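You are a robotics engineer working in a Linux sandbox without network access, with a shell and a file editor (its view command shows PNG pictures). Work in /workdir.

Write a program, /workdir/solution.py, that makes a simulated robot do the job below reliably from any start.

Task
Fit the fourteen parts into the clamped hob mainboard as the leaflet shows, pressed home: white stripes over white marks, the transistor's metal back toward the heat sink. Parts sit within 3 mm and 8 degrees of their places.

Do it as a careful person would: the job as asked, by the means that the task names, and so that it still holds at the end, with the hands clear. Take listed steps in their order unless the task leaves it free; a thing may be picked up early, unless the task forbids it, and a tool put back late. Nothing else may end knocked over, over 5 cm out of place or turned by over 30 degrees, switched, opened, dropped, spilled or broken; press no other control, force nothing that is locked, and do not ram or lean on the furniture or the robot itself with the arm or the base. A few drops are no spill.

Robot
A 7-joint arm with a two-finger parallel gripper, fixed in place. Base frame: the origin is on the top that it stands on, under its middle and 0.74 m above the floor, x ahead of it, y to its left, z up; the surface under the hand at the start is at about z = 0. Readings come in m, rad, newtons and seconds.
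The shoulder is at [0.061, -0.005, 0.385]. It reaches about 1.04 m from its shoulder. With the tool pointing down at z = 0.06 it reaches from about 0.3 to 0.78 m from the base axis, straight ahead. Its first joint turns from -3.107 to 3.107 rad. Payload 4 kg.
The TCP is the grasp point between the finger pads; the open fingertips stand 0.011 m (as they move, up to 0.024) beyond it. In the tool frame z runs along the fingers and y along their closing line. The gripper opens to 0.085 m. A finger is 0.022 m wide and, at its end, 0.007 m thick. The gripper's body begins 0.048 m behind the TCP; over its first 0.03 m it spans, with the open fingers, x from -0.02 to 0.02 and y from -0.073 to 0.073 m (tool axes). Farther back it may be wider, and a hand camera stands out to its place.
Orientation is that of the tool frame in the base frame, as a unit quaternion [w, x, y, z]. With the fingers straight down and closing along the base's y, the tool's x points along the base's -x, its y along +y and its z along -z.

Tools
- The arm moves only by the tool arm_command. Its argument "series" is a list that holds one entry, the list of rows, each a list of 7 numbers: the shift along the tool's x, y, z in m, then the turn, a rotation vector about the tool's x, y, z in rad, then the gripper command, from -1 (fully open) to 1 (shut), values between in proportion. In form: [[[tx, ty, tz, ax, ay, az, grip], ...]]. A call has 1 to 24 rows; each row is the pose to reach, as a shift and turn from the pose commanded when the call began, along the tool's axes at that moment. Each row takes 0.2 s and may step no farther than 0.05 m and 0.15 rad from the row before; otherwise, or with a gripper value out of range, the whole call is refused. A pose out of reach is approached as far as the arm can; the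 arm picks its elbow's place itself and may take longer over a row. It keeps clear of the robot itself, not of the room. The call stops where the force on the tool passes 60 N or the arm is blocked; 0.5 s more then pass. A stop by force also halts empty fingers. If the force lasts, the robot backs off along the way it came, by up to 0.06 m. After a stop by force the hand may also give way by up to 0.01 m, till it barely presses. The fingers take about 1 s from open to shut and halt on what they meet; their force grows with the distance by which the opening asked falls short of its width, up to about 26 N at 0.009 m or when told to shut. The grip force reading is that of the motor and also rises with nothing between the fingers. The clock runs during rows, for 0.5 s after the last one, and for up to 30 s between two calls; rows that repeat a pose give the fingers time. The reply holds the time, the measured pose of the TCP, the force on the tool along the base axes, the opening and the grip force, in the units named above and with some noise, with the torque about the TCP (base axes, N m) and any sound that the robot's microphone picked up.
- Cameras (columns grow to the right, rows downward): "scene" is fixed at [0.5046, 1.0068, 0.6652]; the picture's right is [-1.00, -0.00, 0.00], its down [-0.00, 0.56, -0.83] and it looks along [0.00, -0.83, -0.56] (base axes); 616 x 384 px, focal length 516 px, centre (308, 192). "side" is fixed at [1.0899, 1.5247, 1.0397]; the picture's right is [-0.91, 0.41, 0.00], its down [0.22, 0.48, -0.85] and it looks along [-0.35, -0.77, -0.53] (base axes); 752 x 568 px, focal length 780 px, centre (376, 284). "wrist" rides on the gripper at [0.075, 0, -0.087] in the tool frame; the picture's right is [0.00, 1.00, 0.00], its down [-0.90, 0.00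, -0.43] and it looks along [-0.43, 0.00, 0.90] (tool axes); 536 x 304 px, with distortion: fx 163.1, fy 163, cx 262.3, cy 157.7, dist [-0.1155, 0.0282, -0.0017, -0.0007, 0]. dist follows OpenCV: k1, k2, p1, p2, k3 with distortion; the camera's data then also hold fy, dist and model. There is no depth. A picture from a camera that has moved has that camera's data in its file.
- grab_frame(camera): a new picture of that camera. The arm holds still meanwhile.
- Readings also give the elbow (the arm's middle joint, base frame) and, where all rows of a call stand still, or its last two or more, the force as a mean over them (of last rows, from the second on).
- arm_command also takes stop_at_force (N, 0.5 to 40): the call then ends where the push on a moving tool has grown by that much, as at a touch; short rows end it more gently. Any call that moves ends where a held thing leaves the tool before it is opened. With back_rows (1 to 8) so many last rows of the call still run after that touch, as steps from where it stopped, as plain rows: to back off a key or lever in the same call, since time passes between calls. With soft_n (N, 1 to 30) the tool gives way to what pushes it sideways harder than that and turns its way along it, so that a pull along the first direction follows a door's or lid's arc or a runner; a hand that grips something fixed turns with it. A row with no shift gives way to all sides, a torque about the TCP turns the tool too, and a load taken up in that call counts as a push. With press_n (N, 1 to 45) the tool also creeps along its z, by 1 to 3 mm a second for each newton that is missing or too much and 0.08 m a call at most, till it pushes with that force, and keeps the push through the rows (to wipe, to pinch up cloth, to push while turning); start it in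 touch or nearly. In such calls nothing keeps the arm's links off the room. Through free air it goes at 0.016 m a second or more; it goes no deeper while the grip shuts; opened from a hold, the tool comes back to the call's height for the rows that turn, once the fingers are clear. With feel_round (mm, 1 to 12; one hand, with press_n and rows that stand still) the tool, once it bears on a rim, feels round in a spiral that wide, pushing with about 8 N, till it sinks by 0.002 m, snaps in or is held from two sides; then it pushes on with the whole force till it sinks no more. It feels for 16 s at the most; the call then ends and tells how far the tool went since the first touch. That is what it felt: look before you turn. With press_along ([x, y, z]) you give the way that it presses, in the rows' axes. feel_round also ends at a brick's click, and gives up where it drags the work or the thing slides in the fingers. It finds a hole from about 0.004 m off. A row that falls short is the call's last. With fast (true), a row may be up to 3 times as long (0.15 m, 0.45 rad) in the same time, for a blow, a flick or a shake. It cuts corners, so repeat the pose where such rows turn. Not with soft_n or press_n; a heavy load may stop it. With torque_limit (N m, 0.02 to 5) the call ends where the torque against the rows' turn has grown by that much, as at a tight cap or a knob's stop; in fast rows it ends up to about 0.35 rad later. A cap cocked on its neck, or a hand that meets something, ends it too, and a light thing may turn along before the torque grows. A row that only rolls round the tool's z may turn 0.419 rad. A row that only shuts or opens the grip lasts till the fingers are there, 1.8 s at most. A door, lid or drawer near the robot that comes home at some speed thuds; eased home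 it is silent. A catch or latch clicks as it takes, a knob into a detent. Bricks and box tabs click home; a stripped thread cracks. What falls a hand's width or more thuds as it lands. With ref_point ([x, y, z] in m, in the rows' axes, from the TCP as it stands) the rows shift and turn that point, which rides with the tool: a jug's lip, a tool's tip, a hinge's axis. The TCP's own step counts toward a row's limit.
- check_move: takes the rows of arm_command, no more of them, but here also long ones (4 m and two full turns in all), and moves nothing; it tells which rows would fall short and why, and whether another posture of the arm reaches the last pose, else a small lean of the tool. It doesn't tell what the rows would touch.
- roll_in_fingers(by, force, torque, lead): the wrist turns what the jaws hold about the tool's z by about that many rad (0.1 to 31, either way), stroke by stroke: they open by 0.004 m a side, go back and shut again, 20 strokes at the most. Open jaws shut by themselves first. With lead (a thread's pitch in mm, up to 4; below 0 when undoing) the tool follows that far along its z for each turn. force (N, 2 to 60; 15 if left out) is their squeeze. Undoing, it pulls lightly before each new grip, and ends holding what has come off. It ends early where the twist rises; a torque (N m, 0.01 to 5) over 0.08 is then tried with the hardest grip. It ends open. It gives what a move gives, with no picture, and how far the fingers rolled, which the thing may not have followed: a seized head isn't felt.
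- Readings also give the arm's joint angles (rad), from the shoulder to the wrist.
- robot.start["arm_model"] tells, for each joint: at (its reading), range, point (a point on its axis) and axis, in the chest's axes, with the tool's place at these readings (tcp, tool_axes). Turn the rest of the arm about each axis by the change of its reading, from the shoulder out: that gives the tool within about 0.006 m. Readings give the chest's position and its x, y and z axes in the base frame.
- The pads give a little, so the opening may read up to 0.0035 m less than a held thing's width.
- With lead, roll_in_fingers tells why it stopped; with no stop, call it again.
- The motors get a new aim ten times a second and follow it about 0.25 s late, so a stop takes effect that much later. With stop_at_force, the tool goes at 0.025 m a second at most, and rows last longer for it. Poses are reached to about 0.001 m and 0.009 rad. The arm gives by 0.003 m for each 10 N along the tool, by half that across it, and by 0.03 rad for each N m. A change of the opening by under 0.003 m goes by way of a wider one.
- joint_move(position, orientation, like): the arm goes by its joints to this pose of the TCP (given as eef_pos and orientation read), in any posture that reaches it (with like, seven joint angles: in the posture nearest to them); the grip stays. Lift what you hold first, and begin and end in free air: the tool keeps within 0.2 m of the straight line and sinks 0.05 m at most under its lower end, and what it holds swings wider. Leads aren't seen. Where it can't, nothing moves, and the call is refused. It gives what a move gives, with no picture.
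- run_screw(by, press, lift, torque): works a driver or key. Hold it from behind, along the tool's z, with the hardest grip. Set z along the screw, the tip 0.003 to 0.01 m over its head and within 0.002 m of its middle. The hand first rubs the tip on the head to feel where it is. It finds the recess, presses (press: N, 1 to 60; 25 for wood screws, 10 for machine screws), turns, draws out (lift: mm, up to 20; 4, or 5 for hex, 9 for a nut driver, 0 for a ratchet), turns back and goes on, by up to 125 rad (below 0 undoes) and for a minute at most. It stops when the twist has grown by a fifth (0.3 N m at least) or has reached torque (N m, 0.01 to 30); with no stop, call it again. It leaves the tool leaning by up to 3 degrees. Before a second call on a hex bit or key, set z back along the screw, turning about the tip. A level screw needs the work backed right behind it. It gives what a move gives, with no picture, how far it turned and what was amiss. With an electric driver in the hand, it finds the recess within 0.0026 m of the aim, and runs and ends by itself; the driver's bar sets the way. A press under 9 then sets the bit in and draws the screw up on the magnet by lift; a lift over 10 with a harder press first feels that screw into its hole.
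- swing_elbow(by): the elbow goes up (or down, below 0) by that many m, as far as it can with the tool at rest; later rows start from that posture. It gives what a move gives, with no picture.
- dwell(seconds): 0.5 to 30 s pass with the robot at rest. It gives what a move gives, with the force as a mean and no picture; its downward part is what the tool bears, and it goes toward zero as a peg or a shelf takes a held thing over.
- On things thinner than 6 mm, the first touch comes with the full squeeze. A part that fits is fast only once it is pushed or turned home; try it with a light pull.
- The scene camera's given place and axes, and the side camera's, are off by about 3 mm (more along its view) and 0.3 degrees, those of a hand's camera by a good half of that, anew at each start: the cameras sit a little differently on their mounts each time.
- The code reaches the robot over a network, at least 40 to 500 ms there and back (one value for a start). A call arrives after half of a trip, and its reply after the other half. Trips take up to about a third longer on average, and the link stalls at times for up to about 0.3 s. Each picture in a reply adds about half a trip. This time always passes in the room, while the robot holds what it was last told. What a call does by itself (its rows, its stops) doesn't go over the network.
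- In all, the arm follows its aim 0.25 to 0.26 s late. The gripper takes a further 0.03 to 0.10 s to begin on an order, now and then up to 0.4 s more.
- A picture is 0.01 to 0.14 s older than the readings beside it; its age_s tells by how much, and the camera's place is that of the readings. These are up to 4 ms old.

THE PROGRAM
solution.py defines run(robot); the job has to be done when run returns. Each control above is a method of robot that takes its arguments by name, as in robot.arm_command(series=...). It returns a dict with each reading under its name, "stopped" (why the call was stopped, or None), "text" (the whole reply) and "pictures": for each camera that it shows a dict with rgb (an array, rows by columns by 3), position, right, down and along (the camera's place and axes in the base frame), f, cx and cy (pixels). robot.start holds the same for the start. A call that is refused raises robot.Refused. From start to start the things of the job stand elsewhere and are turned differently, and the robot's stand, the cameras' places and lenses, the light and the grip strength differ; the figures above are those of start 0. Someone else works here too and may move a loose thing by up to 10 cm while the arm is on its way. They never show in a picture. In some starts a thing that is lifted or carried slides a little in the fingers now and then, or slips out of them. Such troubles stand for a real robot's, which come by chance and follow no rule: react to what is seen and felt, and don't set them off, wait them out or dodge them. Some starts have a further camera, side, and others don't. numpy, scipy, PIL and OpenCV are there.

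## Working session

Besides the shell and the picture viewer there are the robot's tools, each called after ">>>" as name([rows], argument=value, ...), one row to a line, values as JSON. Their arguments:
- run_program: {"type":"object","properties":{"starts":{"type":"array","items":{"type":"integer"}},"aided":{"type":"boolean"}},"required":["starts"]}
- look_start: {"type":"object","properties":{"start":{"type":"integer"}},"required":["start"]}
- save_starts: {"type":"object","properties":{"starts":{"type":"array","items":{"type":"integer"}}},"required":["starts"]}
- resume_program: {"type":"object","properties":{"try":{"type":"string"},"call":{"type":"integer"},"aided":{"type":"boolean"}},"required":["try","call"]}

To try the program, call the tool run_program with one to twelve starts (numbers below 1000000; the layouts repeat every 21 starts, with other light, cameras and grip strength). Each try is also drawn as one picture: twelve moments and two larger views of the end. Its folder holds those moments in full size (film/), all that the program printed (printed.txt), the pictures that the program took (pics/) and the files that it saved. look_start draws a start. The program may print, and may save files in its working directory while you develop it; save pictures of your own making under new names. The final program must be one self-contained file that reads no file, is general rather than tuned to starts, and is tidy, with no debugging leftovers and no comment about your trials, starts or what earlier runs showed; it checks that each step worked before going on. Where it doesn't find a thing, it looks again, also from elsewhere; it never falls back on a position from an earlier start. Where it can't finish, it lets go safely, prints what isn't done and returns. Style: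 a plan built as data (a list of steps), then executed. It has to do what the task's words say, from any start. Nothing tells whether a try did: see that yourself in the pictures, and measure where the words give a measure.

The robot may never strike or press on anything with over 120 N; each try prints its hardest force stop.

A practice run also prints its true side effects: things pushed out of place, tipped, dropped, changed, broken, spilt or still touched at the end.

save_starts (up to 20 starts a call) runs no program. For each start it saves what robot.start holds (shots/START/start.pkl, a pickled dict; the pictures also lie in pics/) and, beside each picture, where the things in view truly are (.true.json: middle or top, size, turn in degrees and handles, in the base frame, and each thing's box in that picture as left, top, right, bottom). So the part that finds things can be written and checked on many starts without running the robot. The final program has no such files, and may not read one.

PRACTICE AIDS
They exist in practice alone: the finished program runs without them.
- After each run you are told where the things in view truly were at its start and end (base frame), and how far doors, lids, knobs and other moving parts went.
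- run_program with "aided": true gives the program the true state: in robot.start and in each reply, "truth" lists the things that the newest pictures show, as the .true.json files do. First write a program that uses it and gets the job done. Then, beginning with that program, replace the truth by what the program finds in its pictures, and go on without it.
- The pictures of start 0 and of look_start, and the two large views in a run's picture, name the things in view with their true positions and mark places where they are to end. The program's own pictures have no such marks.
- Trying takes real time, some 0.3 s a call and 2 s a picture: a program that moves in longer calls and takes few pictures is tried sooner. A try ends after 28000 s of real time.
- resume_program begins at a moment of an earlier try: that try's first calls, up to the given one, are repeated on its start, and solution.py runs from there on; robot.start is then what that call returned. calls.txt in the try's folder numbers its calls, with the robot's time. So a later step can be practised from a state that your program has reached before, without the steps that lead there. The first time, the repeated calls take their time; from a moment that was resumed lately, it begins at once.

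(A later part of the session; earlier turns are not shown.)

```bash
cd /workdir && cat src/c_arm.py src/d_world.py
```

```text
# ---------------------------------------------------------------- the arm

STROKE = 0.085
LOOK_OPENING = 0.02
STIFFNESS = 2300
DOWNWARD = np.diag([1.0, -1.0, -1.0])


def fingertip(width):
    """How far the fingertips stand beyond the TCP at this opening."""
    link = 0.05715
    return 0.011 + link * (np.sqrt(1 - (width / 2 / link - 0.1045) ** 2) - 0.769)


def grip_for(opening):
    return float(np.clip(1 - 2 * opening / STROKE, -1, 1))


class Kinematics:
    def __init__(self, start):
        model, chest = start['arm_model'], np.array(start['chest position'])
        self.zero, self.limits = np.array(model['at']), np.array(model['range'])
        self.points = np.array(model['point']) + chest
        self.axes = np.array([unit(axis) for axis in model['axis']])
        self.tool = frame(Rotation.from_matrix(np.array(model['tool_axes']).T).as_matrix(), model['tcp'] + chest)
        self.skew = np.array([np.cross(np.eye(3), axis) for axis in self.axes])
        tool, points, _ = self.forward(np.zeros(7))
        self.shoulder = np.array([*points[0, :2], points[1, 2]])
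        self.upper, self.lower, self.hand = np.diff([*points[[1, 3, 5], 2], tool[2, 3]])

    def forward(self, joints):
        delta = (np.asarray(joints) - self.zero)[:, None, None]
        turns = np.eye(3) + np.sin(delta) * self.skew + (1 - np.cos(delta)) * self.skew @ self.skew
        R, t, points, axes = np.eye(3), np.zeros(3), np.empty((7, 3)), np.empty((7, 3))
        for i in range(7):
            points[i], axes[i] = R @ self.points[i] + t, R @ self.axes[i]
            R = R @ turns[i]
            t = points[i] - R @ self.points[i]
        return frame(R, t) @ self.tool, points, axes

    def margin(self, joints):
        return np.minimum(joints - self.limits[:, 0], self.limits[:, 1] - joints).min(-1)

    def postures(self, T):
        """Postures with the elbow up that put the tool at T, as (ease, joints), the easiest first."""
        reach = T[:3, 3] - self.hand * T[:3, 2] - self.shoulder
        length = np.linalg.norm(reach)
        if not 0.262 < length < self.upper + self.lower - 0.012 or np.hypot(*reach[:2]) < 0.15:
            return []
        ahead = reach / length
        up = unit(Z - ahead * ahead[2])
        cosine = (self.upper ** 2 + length ** 2 - self.lower ** 2) / (2 * self.upper * length)
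        found = []
        for swivel in (0, 0.35, -0.35, 0.7, -0.7):
            arm = cosine * ahead + np.sqrt(1 - cosine ** 2) * turn(swivel * ahead) @ up
            forearm = (reach - self.upper * arm) / self.lower
            j1, j2 = np.arctan2(arm[1], arm[0]), np.arccos(arm[2])
            R = turn(j1 * Z) @ turn(j2 * Y)
            x, y, z = R.T @ forearm
            j3, j4 = -np.arctan2(y, x), np.arccos(np.clip(z, -1, 1))
            W = (R @ turn(-j3 * Z) @ turn(j4 * Y)).T @ T[:3, :3] @ np.diag([-1, -1, 1])
            for side in (1, -1):
                j5, j6 = -np.arctan2(side * W[1, 2], side * W[0, 2]), side * np.arccos(np.clip(W[2, 2], -1, 1))
                j7 = -np.arctan2(side * W[2, 1], -side * W[2, 0])
                joints = np.array([j1, j2, j3, j4, j5, j6, j7])
                room = self.margin(joints)
                if room > 0.08 and abs(j5) < 2.1:
                    found.append((min(room, 0.5) - 0.3 * abs(swivel) - 0.03 * abs(j5), joints))
        return sorted(found, key=lambda item: -item[0])

    def track(self, joints, poses):
        """The posture in which the least joint motion through these poses ends, or None if it meets a limit."""
        for T in poses:
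            for _ in range(6):
                tool, points, axes = self.forward(joints)
                miss = np.r_[T[:3, 3] - tool[:3, 3], 0.3 * cv2.Rodrigues(T[:3, :3] @ tool[:3, :3].T)[0].ravel()]
                if np.linalg.norm(miss) < 2 * MM:
                    break
                jacobian = np.vstack([np.cross(axes, tool[:3, 3] - points).T, 0.3 * axes.T])
                step = jacobian.T @ np.linalg.solve(jacobian @ jacobian.T + 1e-4 * np.eye(6), miss)
                joints = joints + step * min(1, 0.25 / np.abs(step).max())
            if self.margin(joints) < 0.04 or np.linalg.norm(miss) > 5 * MM or points[3, 2] < 0.36:
                return None
        return joints

    def ease(self, T):
        found = self.postures(T)
        return found[0][0] if found else -np.inf

    def bearing(self, T):
        """A pose as azimuth, radius, height, lean and roll about the arm's column."""
        x, y = T[:2, 3] - self.shoulder[:2]
        azimuth = np.arctan2(y, x)
        R = turn(-azimuth * Z) @ T[:3, :3]
        lean = swing(-Z, R[:, 2])
        level = lean.T @ R
        return np.array([azimuth, np.hypot(x, y), T[2, 3], *turn_vector(lean)[:2], np.arctan2(level[1, 0], level[0, 0])])

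    def pose(self, bearing):
        azimuth, radius, height, lean_x, lean_y, roll = bearing
        R = turn(azimuth * Z) @ turn([lean_x, lean_y, 0]) @ turn(roll * Z) @ DOWNWARD
        return frame(R, [*(self.shoulder[:2] + radius * np.array([np.cos(azimuth), np.sin(azimuth)])), height])


class Arm:
    def __init__(self, robot):
        self.robot, self.kinematics, self.grip, self.snapped = robot, Kinematics(robot.start), -1.0, False
        self.read(robot.start)
        self.aim = self.pose

    def read(self, reply):
        w, x, y, z = reply['orientation']
        self.pose = frame(Rotation.from_quat([x, y, z, w]).as_matrix(), reply['eef_pos'])
        self.joints, self.force = np.array(reply['joint angles']), np.array(reply.get('mean force', reply['force']))
        self.width, self.stopped, self.reply = reply['width'], reply['stopped'], reply
        heard = str(reply.get('heard'))
        self.snapped = (self.snapped or 'snap' in heard) and heard.rfind('pop') <= heard.rfind('snap')

    def rows(self, poses, grips):
        steps = [inverse(self.aim) @ T for T in poses]
        return [[*map(float, S[:3, 3]), *map(float, turn_vector(S[:3, :3])), float(g)] for S, g in zip(steps, grips)]

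    def follow(self, poses, grips=None, **options):
        """Run the tool through these poses; tells whether it got to the last one."""
        grips = [self.grip] * len(poses) if grips is None else grips
        for i in range(0, len(poses), 22):
            batch, width = poses[i:i + 22], self.width
            self.read(self.robot.arm_command(series=[self.rows(batch, grips[i:i + 22])], **options))
            self.aim, self.grip = batch[-1], grips[i + len(batch) - 1]
            short = 'out of reach' in self.reply['text']
            if self.stopped or short or 'press_n' in options:
                self.aim = self.pose
            if 'left the tool' in str(self.stopped) and (self.grip < 1 or abs(self.width - width) < 2 * MM):
                k = i + int(np.argmin([np.dot(gap(T, self.pose), (1, 0.2)) for T in batch]))
                onto = self.line(self.aim, poses[k])
                return self.follow(onto + poses[k + 1:], [grips[k]] * len(onto) + grips[k + 1:], **options)
            if self.stopped or short:
                return False
        return True

    def line(self, start, end, step=0.045, angle=0.13):
        distance, turning = gap(start, end)
        count = max(1, int(np.ceil(max(distance / step, turning / angle))))
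        return [between(start, end, (k + 1) / count) for k in range(count)]

    def move(self, T, step=0.045, rest=1, **options):
        return self.follow(self.line(self.aim, T, step) + [T] * rest, **options)

    def open_to(self, width, wait=0):
        self.follow([self.aim] * (1 + wait), [grip_for(width)] * (1 + wait))

    def rest(self):
        """Wait until the tool has caught up with its aim; tells whether it is about there."""
        for _ in range(3):
            before = self.pose
            if gap(before, self.aim)[0] > 1.8 * MM:
                self.follow([self.aim])
            if gap(before, self.pose)[0] < 0.5 * MM:
                break
        away = gap(self.pose, self.aim)[0]
        self.aim = self.pose if away > 2.5 * MM else self.aim
        return away < 0.015

    def rise(self, height):
        """Go straight up, also past a stop."""
        goal = shifted(self.aim, Z * height)
        if height > 0 and not self.move(goal, step=0.008 if height < 0.07 else 0.03, rest=0):
            self.move(shifted(self.aim, Z * max(goal[2, 3] - self.aim[2, 3], 0)), step=0.008, rest=0)

    def ease_off(self, push=0.0):
        """Give way to the forces on the tool, but for this push downward."""
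        force = np.array(self.reply['force'])
        for _ in range(3):
            excess = force - push * Z
            if np.abs(excess).max() < 1.2:
                break
            self.move(shifted(self.aim, 0.85 * excess * (np.abs(excess) > 0.8) / STIFFNESS), rest=2)
            force = self.force

    def press(self, force, rows=7, shift=0 * Z, **options):
        """Push straight down, moving sideways by this shift; tells whether something has snapped home."""
        self.follow([shifted(self.aim, shift)] * rows, press_n=force, press_along=(-self.aim[2, :3]).tolist(), **options)
        return self.snapped

    def miss(self, T, point):
        return apply(T, point) - apply(self.pose, point)

    def steer(self, T, point, **options):
        """Move so that this point of the tool comes to where it is at T; a slight turn is left as it is."""
        twist = turn_vector(T[:3, :3] @ self.pose[:3, :3].T)
        aim = turned(self.aim, twist * (np.linalg.norm(twist) > 0.016), apply(self.aim, point))
        return self.move(shifted(aim, self.miss(T, point)), **options)

    def jump(self, T, joints):
        x, y, z, w = map(float, Rotation.from_matrix(T[:3, :3]).as_quat())
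        try:
            self.read(self.robot.joint_move(position=T[:3, 3].tolist(), orientation=[w, x, y, z], like=joints.tolist()))
        except self.robot.Refused:
            return False
        self.aim = self.pose
        return not self.stopped

# ---------------------------------------------------------------- keeping clear, and choosing grips

PAD = 22 * MM
HAND = np.vstack([box_skin((-20, -38, -100), (20, 38, -48), 13), tube_skin(39, (-100, -120, -140)),
                  tube_skin(48, np.arange(-160, -350, -30)), box_skin((-56, -19, -124), (-33, 19, -83), 13),
                  box_skin((40, -46, -173), (83, 46, -144), 23),
                  [(x, y, z) for x, z in ((62, -93), (74, -88), (86, -83), (98, -107), (74, -118), (50, -110))
                   for y in (-14, 0, 14)]]) * MM
FINGER = np.vstack([lattice(np.linspace(-11, 11, 7), (0, 3.3, 6.7), (0, -4, -9, -16, -26, -37)),
                    lattice((-7.5, 0, 7.5), (10, 13.7), (-6.5, -12, -18, -25, -32)),
                    [(x, y, z) for x in (-17, -6, 6, 17) for y, z in ((8, -39), (17, -39), (24, -43), (31, -48),
                                                                     (36, -56), (36, -70), (36, -85))]]) * MM


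def finger_points(width):
    points = FINGER + [0, width / 2, fingertip(width)]
    return np.vstack([points, points * [1, -1, 1]])


class Obstacles:
    """The table and a set of boxes, each given as its pose and half size."""

    def __init__(self, boxes):
        self.table = 0.0
        self.back = np.array([inverse(T) for T, _ in boxes]).reshape(-1, 4, 4)
        self.half = np.array([half for _, half in boxes]).reshape(-1, 3)

    def distances(self, points, which=slice(None)):
        back = self.back[which]
        over = np.abs(points @ back[:, :3, :3].transpose(0, 2, 1) + back[:, None, :3, 3]) - self.half[which, None]
        return np.sqrt((np.maximum(over, 0) ** 2).sum(-1)) + np.minimum(over.max(-1), 0)

    def clearance(self, points, enough=0.03, tall_factor=1):
        """How far these points are from everything; the distances from tall things count so many times."""
        middle = (points.min(0) + points.max(0)) / 2
        near = self.distances(middle[None])[:, 0] < np.linalg.norm(points.max(0) - middle) + enough
        distances = self.distances(points, near).min(1) * np.where(self.half[near, 2] > 0.1, tall_factor, 1)
        return min(enough, points[:, 2].min() - self.table, distances.min(initial=1))

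    def shortfall(self, T, widths, fingers, body):
        """By how much the hand at T lacks these clearances at these openings; at most zero if it is clear."""
        lack = fingers - self.clearance(apply(T, np.vstack([finger_points(w) for w in widths])), fingers + 0.01)
        return max(lack, body - self.clearance(apply(T, HAND), body + 0.01))

    def above(self, T, points, margin):
        """The pose raised until these points of the tool have this much room."""
        while T[2, 3] < 0.5 and (lack := margin - self.clearance(apply(T, points), margin + 0.01, 2)) > 0:
            T = shifted(T, Z * max(lack, 2 * MM))
        return T


@dataclass
class Grip:
    """The tool's pose in the part's frame."""
    hand: np.ndarray
    width: float
    hold: float


def contact_patch(part, axis):
    """Points of the part's middle section that pads closing along this axis would bear on, and the width there."""
    x, y, z = (np.linspace(-s / 2, s / 2, int(s / (1.3 * MM)) + 2) for s in part.size)
    line = np.linspace(-0.7, 0.7, 2) * MM
    if part.shape == 'can' and abs(axis[2]) < 0.5:
        return part.middle + lattice(line, z) @ np.stack([np.cross(Z, axis), Z]), part.size[0]
    if part.shape == 'rod':
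        return part.middle + lattice(line, x) @ np.stack([np.cross(X, axis), X]), part.size[1]
    along = np.argmax(np.abs(axis))
    points = lattice(*[[0] if i == along else values for i, values in enumerate((x, y, z))])
    if part.shape == 'ring' and along == 0:
        points = lattice([0], y, (part.size[2] - part.size[0]) / 2 + np.linspace(-2, 2, 4) * MM)
    if along == 2:
        return part.middle - Z * PIN / 2 + points, part.size[2] + PIN
    return part.middle + points, part.size[along]


def closing_axes(part, pose):
    """Directions in the part's frame along which the fingers may close, as it lies."""
    up = pose[2, :3]
    if part.shape == 'rod':
        return [unit(np.cross(X, up))]
    if part.shape == 'can' and abs(up[2]) < 0.95:
        return [unit(np.cross(Z, up))] + [Z] * int(abs(up[2]) < 0.3)
    if part.shape == 'can':
        return [turn(angle * Z) @ X for angle in np.arange(0, 180, 30) * DEG]
    return [axis for axis in (X, Y, Z) if abs(axis @ up) < 0.62]


def best_grip(part, axes, places, least):
    """The firmest grip with these tool axes that is clear at each place (pose, obstacles, play, clearance)."""
    patch, width = contact_patch(part, axes[:, 1])
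    flat, across = (patch - part.middle) @ axes[:, [0, 2]], (patch[0] - part.middle) @ axes[:, 1]
    step = 1.0 * MM
    span = np.abs(flat[:, 0]).max() + 8 * MM
    tips = lattice(np.arange(-int(span / step), int(span / step) + 1) * step,
                   np.arange(flat[:, 1].min() + 2 * MM, min(flat[:, 1].max() + 6 * MM, flat[:, 1].min() + 0.03), step))
    inside = np.minimum(PAD / 2 - np.abs(flat[:, 0] - tips[:, :1]), tips[:, 1:] - flat[:, 1])
    cover = np.clip(inside / (2 * MM), 0, 1)
    weight = cover.sum(1) + 1e-9
    centre = cover @ flat / weight[:, None]
    spread = np.sqrt(np.maximum(cover @ (flat ** 2).sum(1) / weight - (centre ** 2).sum(1), 0))
    lever = np.linalg.norm((centre @ axes[:, [0, 2]].T)[:, :2], axis=1)
    hold = 5 * np.tanh(spread / (5 * MM)) - 0.12 * lever / MM - 0.03 * np.abs(centre[:, 0] - tips[:, 0]) / MM
    hold -= 0.02 * (tips[:, 1] - flat[:, 1].min()) / MM
    hold[spread < least] = -np.inf
    while np.isfinite(hold.max()):
        i = np.argmax(hold)
        hand = frame(axes, part.middle + axes @ [tips[i, 0], across, tips[i, 1] - fingertip(width)])
        for pose, obstacles, play, clear in places:
            lack = obstacles.shortfall(pose @ hand, (width, min(width + 2 * play, STROKE)), clear, clear + 4 * MM)
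            if lack > 0:
                hold[np.linalg.norm(tips - tips[i], axis=1) < max(lack, step / 2)] = -np.inf
                break
        else:
            return Grip(hand, width, hold[i])
    return None


def tool_axes(part, pose, tilts):
    """Tool axes in the part's frame for each way to close on it, with the fingers tilted by these angles."""
    for axis in closing_axes(part, pose):
        down = unit(axis * (axis @ pose[2, :3]) - pose[2, :3])
        for y, tilt in itertools.product((axis, -axis), tilts):
            z = turn(tilt * DEG * y) @ down
            yield np.stack([np.cross(y, z), y, z], 1), tilt
```

```bash
cd /workdir && cat src/e_board.py src/f_sight.py
```

```text
# ---------------------------------------------------------------- pictures and the board

TABLE_GREEN = np.array([78, 116, 100], np.float32)
PAINTS = {  # colour beside that green, and the spreads of hue and of brightness
    'black': ((27, 27, 26), 0.045, 0.7), 'grey': ((80, 83, 84), 0.02, 0.55), 'white': ((135, 137, 130), 0.02, 0.55),
    'metal': ((80, 83, 77), 0.035, 0.6), 'brown': ((31, 24, 22), 0.04, 0.6), 'yellow': ((144, 123, 30), 0.05, 0.5),
    'copper': ((88, 60, 20), 0.09, 0.5), 'red': ((105, 35, 29), 0.08, 0.5), 'green': ((24, 62, 31), 0.07, 0.5),
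    'brass': ((85, 68, 31), 0.07, 0.5), 'purple': ((68, 41, 94), 0.05, 0.5), 'blue': ((32, 54, 110), 0.06, 0.5),
}
BACKDROPS = {
    'table': ((60, 89, 76), 0.012, 0.55), 'pink': ((135, 92, 102), 0.02, 0.45), 'orange': ((142, 104, 42), 0.04, 0.4),
    'slate': ((52, 54, 55), 0.025, 0.6), 'shade': ((44, 34, 36), 0.035, 0.6),
}
STRAY = 0.15


def likeness(colours, paint):
    """How much likelier these colours are under this paint than any colour is; STRAY stands for all that it misses."""
    if paint not in PAINTS | BACKDROPS:
        return np.ones(colours.shape[:-1], np.float32)
    colour, hue, brightness = (PAINTS | BACKDROPS)[paint]
    level = np.maximum(colours @ unit(colour).astype(np.float32), 1)
    spread = hue + 1.2 / level
    misfit = ((colours ** 2).sum(-1) / level ** 2 - 1) / spread ** 2 + (np.log(level / np.linalg.norm(colour)) / brightness) ** 2
    return STRAY + 0.15 / (spread ** 2 * brightness) / (1 + np.maximum(misfit, 0) / 5) ** 4


def contrast(likely, otherwise):
    return np.tanh(0.3 * np.log(likely / otherwise))


def purities(colours, behind):
    """For each paint, how far these colours may be taken for it rather than for another paint or the backdrop."""
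    likely = {paint: likeness(colours, paint) for paint in PAINTS}
    best = np.maximum(np.max(list(likely.values()), 0) / 4, behind)
    return {paint: np.maximum(value - behind, 0) / (value + best) for paint, value in likely.items()}


def white_balance(rgb):
    """The gains that bring the table in this picture to its standard green."""
    pixels = rgb.reshape(-1, 3).astype(np.float32)
    red, green, blue = pixels.T
    greenish = (green > 1.25 * red) & (green < 2 * red) & (green > 0.95 * blue) & (green < 1.5 * blue) & (green > 45)
    return TABLE_GREEN / np.median(pixels[greenish], 0) if greenish.sum() > 2000 else np.ones(3, np.float32)


@functools.lru_cache
def pixel_rays(shape, focal, centre, distortion):
    pixels = np.stack(np.meshgrid(np.arange(shape[1]), np.arange(shape[0])), -1).astype(float)
    matrix = np.array([[focal[0], 0, centre[0]], [0, focal[1], centre[1]], [0, 0, 1]])
    flat = cv2.undistortPointsIter(pixels.reshape(-1, 1, 2), matrix, np.array(distortion), None, None, (1, 30, 0))
    rays = np.dstack([flat.reshape(*shape, 2), np.ones(shape)])
    return (rays / np.linalg.norm(rays, axis=-1, keepdims=True)).astype(np.float32)


class Picture:
    def __init__(self, data, gains, hand=None):
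        self.rgb, self.hand = (data['rgb'] * gains).astype(np.float32), [hand] if hand else []
        axes = Rotation.from_matrix(np.stack([data['right'], data['down'], data['along']], 1)).as_matrix()
        self.given = self.pose = frame(axes, data['position'])
        self.focal, self.centre = (data['f'], data.get('fy', data['f'])), (data['cx'], data['cy'])
        self.distortion = tuple(map(float, data.get('dist', np.zeros(5))))
        self.rays = pixel_rays(self.rgb.shape[:2], self.focal, self.centre, self.distortion)

    def mounted(self, mount):
        """Correct the camera's given place by a shift and a turn in its own axes."""
        self.pose = self.given @ frame(turn(mount[3:]), mount[:3])
        return self

    def pixels(self, x, y, z):
        """The columns and rows of points given in the camera's axes."""
        ahead = (z > 0) & (x * x + y * y < 7 * z * z)
        x, y = (value / np.where(ahead, z, np.inf) for value in (x, y))
        k1, k2, p1, p2, k3 = self.distortion
        r2 = x * x + y * y
        gain = 1 + r2 * (k1 + r2 * (k2 + r2 * k3)) + 2 * (p1 * y + p2 * x)
        return (np.where(ahead, (x * gain + p2 * r2) * self.focal[0] + self.centre[0], -100),
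                (y * gain + p1 * r2) * self.focal[1] + self.centre[1])

    def project(self, points):
        return np.stack(self.pixels(*np.moveaxis(apply(inverse(self.pose), points), -1, 0)), -1)

    def sample(self, points, image=None):
        """The picture's values at a grid of points in the room; not a number where it doesn't show them."""
        pixels = self.project(points).astype(np.float32)
        values = cv2.remap(self.rgb if image is None else image.astype(np.float32), pixels, None, cv2.INTER_LINEAR)
        values[((pixels < 2) | (pixels > np.array(self.rgb.shape[1::-1]) - 3)).any(-1)] = np.nan
        return values

    def render(self, things, window=np.s_[:, :]):
        """The depths and the paints that these things and the hand would show."""
        eye, rays = self.pose[:3, 3], self.rays[window] @ self.pose[:3, :3].T.astype(np.float32)
        shape, rays = rays.shape[:2], rays.reshape(-1, 3)
        depth, paints = np.full(len(rays), 9, np.float32), np.full(len(rays), 'any', 'U6')
        for thing in [*things, *self.hand]:
            toward = apply(thing.pose, thing.centre) - eye
            reach = toward @ toward - thing.radius ** 2
            near = np.flatnonzero(rays @ toward > (np.sqrt(reach) if reach > 0 else -np.inf))
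            if len(near):
                hits = thing.cast(apply(inverse(thing.pose), eye), rays[near] @ thing.pose[:3, :3])
                first = hits.min(0) < depth[near]
                depth[near[first]] = hits.min(0)[first]
                paints[near[first]] = np.array([solid.paint for solid in thing.solids])[hits[:, first].argmin(0)]
        return depth.reshape(shape), paints.reshape(shape)


class Sheet:
    """A grid of cells on the x-y plane of a frame, centred on its origin."""

    def __init__(self, pose, size, cell):
        self.pose, self.cell = pose, cell
        self.count = np.round(np.array(size) / cell).astype(int)
        self.points = self.place(np.stack(np.meshgrid(*map(np.arange, self.count)), -1))

    def local(self, cells):
        return (np.asarray(cells) - (self.count - 1) / 2) * self.cell

    def place(self, cells):
        return self.local(cells) @ self.pose[:3, :2].T + self.pose[:3, 3]

    def cells(self, local):
        return np.asarray(local)[..., :2] / self.cell + (self.count - 1) / 2

    def peaks(self, votes, apart, count):
        """The highest votes and their cells, this far apart."""
        votes, found = votes.copy(), []
        for _ in range(count):
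            _, vote, _, cell = cv2.minMaxLoc(votes)
            found.append((vote, cell))
            cv2.circle(votes, cell, int(apart / self.cell), -1, -1)
        return found

    def rectangles(self, evidence, size, rim, yaws, count=1):
        """Rectangles of this size with the most evidence inside and the least on a rim round them: (vote, pose)."""
        votes, half = [], np.array(size) / 2
        reach = int((np.linalg.norm(half) + rim) / self.cell)
        grid = np.stack(np.meshgrid(*[np.arange(-reach, reach + 1) * self.cell] * 2), -1)
        for yaw in yaws:
            beyond = (np.abs(grid @ turn(yaw * Z)[:2, :2]) - half).max(-1)
            kernel = np.clip(-2 * beyond / self.cell, -1, 1) * (beyond < rim) * np.where(beyond < -rim, 0.3, 1)
            kernel = (kernel / np.abs(kernel).sum()).astype(np.float32)
            votes.append(cv2.filter2D(evidence.astype(np.float32), -1, kernel, borderType=cv2.BORDER_CONSTANT))
        best = np.argmax(votes, 0)
        return [(vote, frame(self.pose[:3, :3] @ turn(yaws[best[y, x]] * Z), self.place((x, y))))
                for vote, (x, y) in self.peaks(np.max(votes, 0), min(size), count)]


def find_rectangles(evidence, around, span, size, count=1, yaws=np.arange(-90, 90, 5) * DEG):
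    """Seek rectangles in the plane of a frame, roughly and then finely; the best come first."""
    sheet, found = Sheet(around, span, 5 * MM), []
    for _, pose in sheet.rectangles(evidence(sheet.points), size, 15 * MM, yaws, count):
        close = Sheet(pose, np.add(size, 0.06), MM)
        found += close.rectangles(evidence(close.points), size, 6 * MM, np.arange(-4, 4.1, 0.5) * DEG)
    return sorted(found, key=lambda item: -item[0])


def boards_in(picture, around, span):
    """Orange rectangles of the board's size, as (vote, pose), turned so that the white marks are in front."""
    def orange(points):
        red, green, blue = np.moveaxis(picture.sample(points), -1, 0)
        return np.where((red > green) & (green > 1.4 * blue) & (red > 45), 1, np.where(np.isnan(red), 0, -1))

    found = []
    for vote, pose in find_rectangles(orange, frame(at=(*around[:2], BOARD_TOP)), (span, span), BOARD_SIZE, 3):
        blue = np.nan_to_num(picture.sample(Sheet(pose, (0.216, 0.132), MM).points)[..., 2])
        backwards = blue[14:34, 130:172].mean() < blue[::-1, ::-1][14:34, 130:172].mean()
        found.append((vote, pose @ frame(turn(np.pi * backwards * Z))))
    return found


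def holes_in(picture, board, holes, loose):
    """The numbers and pixels of the board's holes that this picture shows."""
    sheet = Sheet(board, (0.24, 0.13), 0.25 * MM)
    red = np.nan_to_num(picture.sample(sheet.points)[..., 0])
    usable = cv2.blur((red > 0.3 * np.percentile(red, 80)).astype(np.float32), (33, 33)) > 0.9
    level = np.log(np.maximum(red, 5))
    spots = (cv2.GaussianBlur(level, (0, 0), 1.6) - cv2.GaussianBlur(level, (0, 0), 4.8)) * usable
    reach, best = 32 if loose else 6, (np.inf, None)
    for scale, yaw in lattice(np.linspace(0.95, 1.05, 13), np.linspace(-0.03, 0.03, 9)) if loose else [(1, 0)]:
        cells = sheet.cells(scale * holes @ turn(yaw * Z).T).round().astype(int)
        votes = sum(spots[y - reach:y + reach + 1, x - reach:x + reach + 1] for x, y in cells)
        if votes.min() < best[0]:
            best = votes.min(), cells + np.unravel_index(votes.argmin(), votes.shape)[::-1] - reach
    numbers, pixels = [], []
    offsets = np.stack(np.meshgrid(np.arange(-5, 6), np.arange(-5, 6)), -1)
    for number, (x, y) in enumerate(best[1]):
        window = spots[y - 5:y + 6, x - 5:x + 6]
        dx, dy = offsets.reshape(-1, 2)[window.argmin()]
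        x, y = x + dx, y + dy
        if max(abs(dx), abs(dy)) < 5 and window.min() < -0.025 and usable[y - 8:y + 9, x - 8:x + 9].all():
            weight = np.maximum(window.min() / 2 - spots[y - 5:y + 6, x - 5:x + 6], 0)
            numbers.append(number)
            pixels.append(picture.project(sheet.place((x, y) + np.tensordot(weight, offsets, 2) / weight.sum())))
    return np.array(numbers, int), np.reshape(pixels, (-1, 2))


def calibrate(pictures, board, holes):
    """The board's pose, the hand camera's mounting error, and the share of the holes that agree with them."""
    def unpack(values):
        return frame(turn(values[2] * Z), (*values[:2], BOARD_TOP)), values[3:]

    def residuals(values):
        pose, mount = unpack(values)
        misses = [(picture.mounted(mount).project(apply(pose, holes[numbers])) - pixels).ravel()
                  for picture, (numbers, pixels) in zip(pictures, seen)]
        return np.concatenate([mount / [0.01, 0.01, 0.02, 0.015, 0.015, 0.015], *misses])

    values = np.r_[board[:2, 3], np.arctan2(board[1, 0], board[0, 0]), np.zeros(6)]
    for loose in (True, True, False):
        board, mount = unpack(values)
        seen = [holes_in(picture.mounted(mount), board, holes, loose) for picture in pictures]
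        values = least_squares(residuals, values, loss='soft_l1', f_scale=0.3, x_scale='jac').x
    misses = np.linalg.norm(residuals(values)[6:].reshape(-1, 2), axis=1)
    return *unpack(values), (misses < 0.7).sum() / (len(holes) * len(pictures))



# ---------------------------------------------------------------- finding a part's pose in pictures

def backdrop(colours, paints):
    """The likeness of these colours to the paints that are expected there or close by."""
    likely = np.zeros(paints.shape, np.float32)
    for paint in np.unique(paints):
        near = cv2.dilate((paints == paint).astype(np.uint8), np.ones((4, 4)))
        likely = np.maximum(likely, near * likeness(colours, paint) * (8 if paint in ('any', 'mirror') else 1))
    return likely + 2 * STRAY


class View:
    """What one picture says about a part near a place: for each of its paints, how much each pixel speaks for it."""

    def __init__(self, picture, part, place, others):
        self.picture, self.part, self.eye = picture, part, picture.pose[:3, 3]
        ball = picture.project(place + (part.radius + 15 * MM) * 0.85 * lattice(*[(-1, 0, 1)] * 3))
        self.low = np.maximum(ball[ball[:, 0] > -100].min(0).astype(int), 0)
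        high = ball.max(0).astype(int)
        self.window = np.s_[self.low[1]:high[1], self.low[0]:high[0]]
        self.depth, paints = picture.render(others, self.window)
        colours = picture.rgb[self.window]
        behind = backdrop(colours, paints)
        self.purity, self.strange = purities(colours, behind), 1 / (1 + (behind / 1.5) ** 2)
        level = np.log(colours + 25)
        glint = cv2.morphologyEx(level.min(-1), cv2.MORPH_TOPHAT, cv2.getStructuringElement(cv2.MORPH_ELLIPSE, (7, 7)))
        glint = np.tanh((glint - 0.1) / 0.2)
        slope = np.sqrt(sum((np.gradient(level, axis=axis) ** 2).mean(-1) for axis in (0, 1)))
        edge = np.log(0.3 + slope / 0.06)
        marks = {'pin': 5 * glint, 'ridge': 3 * glint, 'edge': edge, 'print': 1 + edge, 'any': 0 * edge,
                 'mirror': np.maximum(contrast(likeness(colours, 'metal'), behind + 3 * likeness(colours, 'black')), 0)}
        layers = [marks[paint] if paint in marks else contrast(likeness(colours, paint), behind) for paint in part.paints]
        self.height = len(colours) + 2
        self.evidence = np.vstack([np.pad(layer, ((0, 2), (0, 0))) for layer in layers]).astype(np.float32)

    def shown(self, pose, surface):
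        """The patches of the part's surface that it doesn't hide itself."""
        eye = apply(inverse(pose), self.eye).astype(np.float32)
        points, areas, paints = surface
        facing = np.flatnonzero(((eye - points) * areas).sum(1) > -0.1 * np.linalg.norm(eye) * np.linalg.norm(areas, axis=1))
        rays = points[facing] + 0.03 * MM * areas[facing] / np.linalg.norm(areas[facing], axis=1, keepdims=True) - eye
        hits = self.part.cast(eye, rays).min(0)
        keep = facing[(hits > 0.999) | ((rays * areas[facing]).sum(1) > 0)]
        return points[keep].T, areas[keep].T, paints[keep]

    def tally(self, poses, shown):
        """For each pose and patch: the evidence at its pixel, and how many pixels it covers in plain sight."""
        points, areas, paints = shown
        local = (inverse(self.picture.pose) @ poses).astype(np.float32)
        x, y, z = np.moveaxis(local[:, :3, :3] @ points + local[:, :3, 3:], 1, 0)
        eyes = -np.einsum('kij,ki->kj', local[:, :3, :3], local[:, :3, 3])
        distance = np.sqrt(x * x + y * y + z * z)
        cover = np.maximum(eyes @ areas - (points * areas).sum(0), 0) / distance ** 3 * self.picture.focal[0] ** 2
        columns, rows = (np.float32(value - low) for value, low in zip(self.picture.pixels(x, y, z), self.low))
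        cover *= cv2.remap(self.depth, columns, rows, cv2.INTER_NEAREST) > distance - 2 * MM
        return cv2.remap(self.evidence, columns, rows + np.float32(paints * self.height), cv2.INTER_LINEAR), cover

    def agreement(self, pose):
        """The pixels that bear out the part at this pose, and those that it would cover or leave unexplained round it."""
        depth, paints = self.picture.render([Thing(self.part.solids, pose)], self.window)
        covered = depth < self.depth
        core = covered & np.isin(paints, list(PAINTS))
        scale = self.picture.focal[0] / np.linalg.norm(self.eye - apply(pose, self.part.middle))
        away = cv2.distanceTransform(np.uint8(~covered), cv2.DIST_L2, 3)
        borne = sum(self.purity[paint][core & (paints == paint)].sum() for paint in np.unique(paints[core]))
        shine = self.purity['metal'][covered & (paints == 'mirror')].sum()
        return borne + shine, shine + core.sum() + self.strange[(away > 1.5) & (away < 1.5 + 7 * MM * scale)].sum() + 15


def views_of(part, place, pictures, others, count):
    """Views from those pictures that show the place best."""
    def blur(picture):
        pixel = picture.project(place)
        if not (12 < pixel[0] < picture.rgb.shape[1] - 12 and 12 < pixel[1] < picture.rgb.shape[0] - 12):
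            return np.inf
        x, y = pixel.astype(int)
        distance = np.linalg.norm(picture.pose[:3, 3] - place)
        depth = picture.render(others, np.s_[y - 4:y + 5:2, x - 4:x + 5:2])[0]
        return distance / picture.focal[0] if (depth > distance - 0.012).mean() > 0.5 else np.inf

    ranked = sorted(((blur(picture), i) for i, picture in enumerate(pictures)))
    return [View(pictures[i], part, place, others) for size, i in ranked[:count] if size < min(3 * ranked[0][0], 4 * MM)]


def resting(part, turns, places, level):
    """The part turned in these ways, with its middle over these places and its lowest point on this level."""
    poses = np.tile(np.eye(4), (len(turns), 1, 1))
    poses[:, :3, :3] = turns
    poses[:, :2, 3] = (places - turns @ part.middle)[:, :2]
    poses[:, 2, 3] = level - (turns[:, 2] @ part.hull.T).min(1)
    return poses


def climb(part, pose, views, surface, free, strides):
    """Improve the pose on its level, tilting it or not; gives its score and the pose."""
    def scores(steps):
        spins, rolls = (Rotation.from_rotvec(way / part.radius).as_matrix() for way in (steps[:, 3:6], steps[:, 6:] * 3 * Z))
        poses = resting(part, spins @ pose[:3, :3] @ rolls, apply(pose, part.middle) + steps[:, :3], level)
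        return poses, sum(np.einsum('kn,kn->k', *view.tally(poses, patches)) for view, patches in zip(views, shown))

    level = apply(pose, part.hull)[:, 2].min()
    for number, stride in enumerate(strides):
        if number % 4 == 0 or number == len(strides) - 1:
            shown = [view.shown(pose, surface) for view in views]
        axes = np.eye(7)[[0, 1, 5] + [3, 4] * free + [6] * bool(part.shape == 'can' and abs(pose[2, 2]) < 0.9)] * stride * MM
        _, (here, *around) = scores(np.vstack([0 * axes[:1], axes, -axes]))
        ahead, back = np.reshape(around, (2, -1))
        best = np.clip((ahead - back) / 2 / np.maximum(2 * here - ahead - back, np.abs(ahead - back).max() / 3 + 1e-6), -1.5, 1.5)
        poses, values = scores(np.outer((0, 0.5, 1, 2), best @ axes))
        pose = poses[values.argmax()]
    return values.max(), pose


def difference(part, A, B):
    """The angle between two poses, but for turns that leave the part as it was."""
    if part.shape == 'rod':
        return np.arccos(min(abs(A[:3, 0] @ B[:3, 0]), 1))
    relative = A[:3, :3].T @ B[:3, :3]
    return min(np.arccos(np.clip((np.trace(turn(angle * DEG * Z) @ relative) - 1) / 2, -1, 1)) for angle in part.turns)


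def lean_of(part, pose):
    """By how much the pose is off the nearest way of lying on a level surface."""
    up = pose[2, :3]
    if part.shape == 'rod':
        return np.arcsin(min(abs(up[0]), 1))
    if part.shape == 'can':
        return min(abs(np.arccos(np.clip(up[2], -1, 1)) - np.arccos(rest[2])) for rest in part.rests)
    return np.arccos(min(1, max(turn(angle * DEG * Z) @ rest @ up for rest in part.rests for angle in part.turns)))


def distinct(part, found, count, angle=25 * DEG):
    """The best of these (score, pose, free) that differ from one another."""
    kept = []
    for item in sorted(found, key=lambda item: -item[0]):
        if len(kept) < count and all(difference(part, item[1], other[1]) > angle or item[2] != other[2] for other in kept):
            kept.append(item)
    return kept


def seeds(part, place, levels, leaning):
    """Ways in which the part may rest or lean near the place, as (pose, free)."""
    found = []
    for level, up in itertools.product(levels, part.rests):
        span = 180 if part.shape == 'rod' or abs(up[2]) > 0.99 and 180 in part.turns else 360
        turns = np.array([turn(yaw * DEG * Z) @ swing(up, Z) for yaw in range(0, span, 30)])
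        for sunk in (0, PIN) if up[2] > 0.99 and level > PIN and len(part.pins) else (0,):
            found += [(pose, False) for pose in resting(part, turns, place, level - sunk)]
    turns = Rotation.random(150, random_state=0).as_matrix()
    return found + [(pose, True) for pose in resting(part, turns, place, min(levels)) if leaning]


def fit_of(pose, views):
    """From 0 to about 0.7: how well the part at this pose accounts for what the views show."""
    borne, claimed = np.sum([view.agreement(pose) for view in views], 0)
    return borne / claimed


@dataclass
class Estimate:
    pose: np.ndarray
    fit: float
    match: float
    lead: float
    leaning: bool

    @property
    def merit(self):
        return self.fit * (self.match + 0.3)


def estimate(part, place, views, levels, obstacles, thorough=True):
    """The pose that explains the views best, the share of it that matches, and its lead over other poses."""
    def room(pose):
        return obstacles.distances(apply(pose, part.skin[part.skin[:, 2] >= 0])).min(initial=1) / MM

    def improve(items, surface, strides, count):
        better = []
        for _, pose, free in items:
            score, pose = climb(part, pose, views, surface, free, strides)
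            doubt = 0.02 * max(-room(pose) - 2.5, 0) + free * (0.04 + min(0.03 * max(room(pose) - 2, 0), 0.15))
            doubt += 0.15 * (pose[2, 2] < -0.9 and part.size[1] < 6 * MM)
            if not free or lean_of(part, pose) > 6 * DEG:
                better.append((score - doubt * abs(score), pose, free))
        return distinct(part, better, count)

    starts = seeds(part, place, levels, thorough and obstacles.distances(place[None]).min() < part.radius + 8 * MM)
    found = sorted(((*climb(part, pose, views[:3], part.coarse, False, (3,)), free) for pose, free in starts), key=lambda item: -item[0])
    level, leaning = (distinct(part, [item for item in found if item[2] == free], count, 15 * DEG)
                      for free, count in ((False, 30 if thorough else 8), (True, 14)))
    known = [(0, part.pose, bool(lean_of(part, part.pose) > 6 * DEG))] if thorough and part.pose is not None else []
    found = improve(level + leaning + [item for item in known if item[2]], part.coarse, (3, 2, 2, 1), 12 if thorough else 2)
    hops = [(0, pose @ frame(at=X * way * part.size[0] / 12), free) for _, pose, free in found[:2] for way in (-1, 1)]
    found = improve(found + hops * ('ridge' in part.paints), part.fine, (1.5, 1, 1, 0.5, 0.5), 6)
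    if thorough:
        found = improve(found + [(0, pose, True) for _, pose, free in found[:2] if not free], part.fine, (1, 1, 0.7, 0.5, 0.3, 0.3), 8)
    score, pose, free = found[0]
    cover = sum(view.tally(pose[None], view.shown(pose, part.fine))[1].sum() for view in views)
    rival = max([other[0] for other in found if difference(part, pose, other[1]) > 25 * DEG], default=0)
    return Estimate(pose, fit_of(pose, views) / max(-room(pose) / 5, 1), score / (cover + 1), (score - rival) / (cover + 1), free)
```

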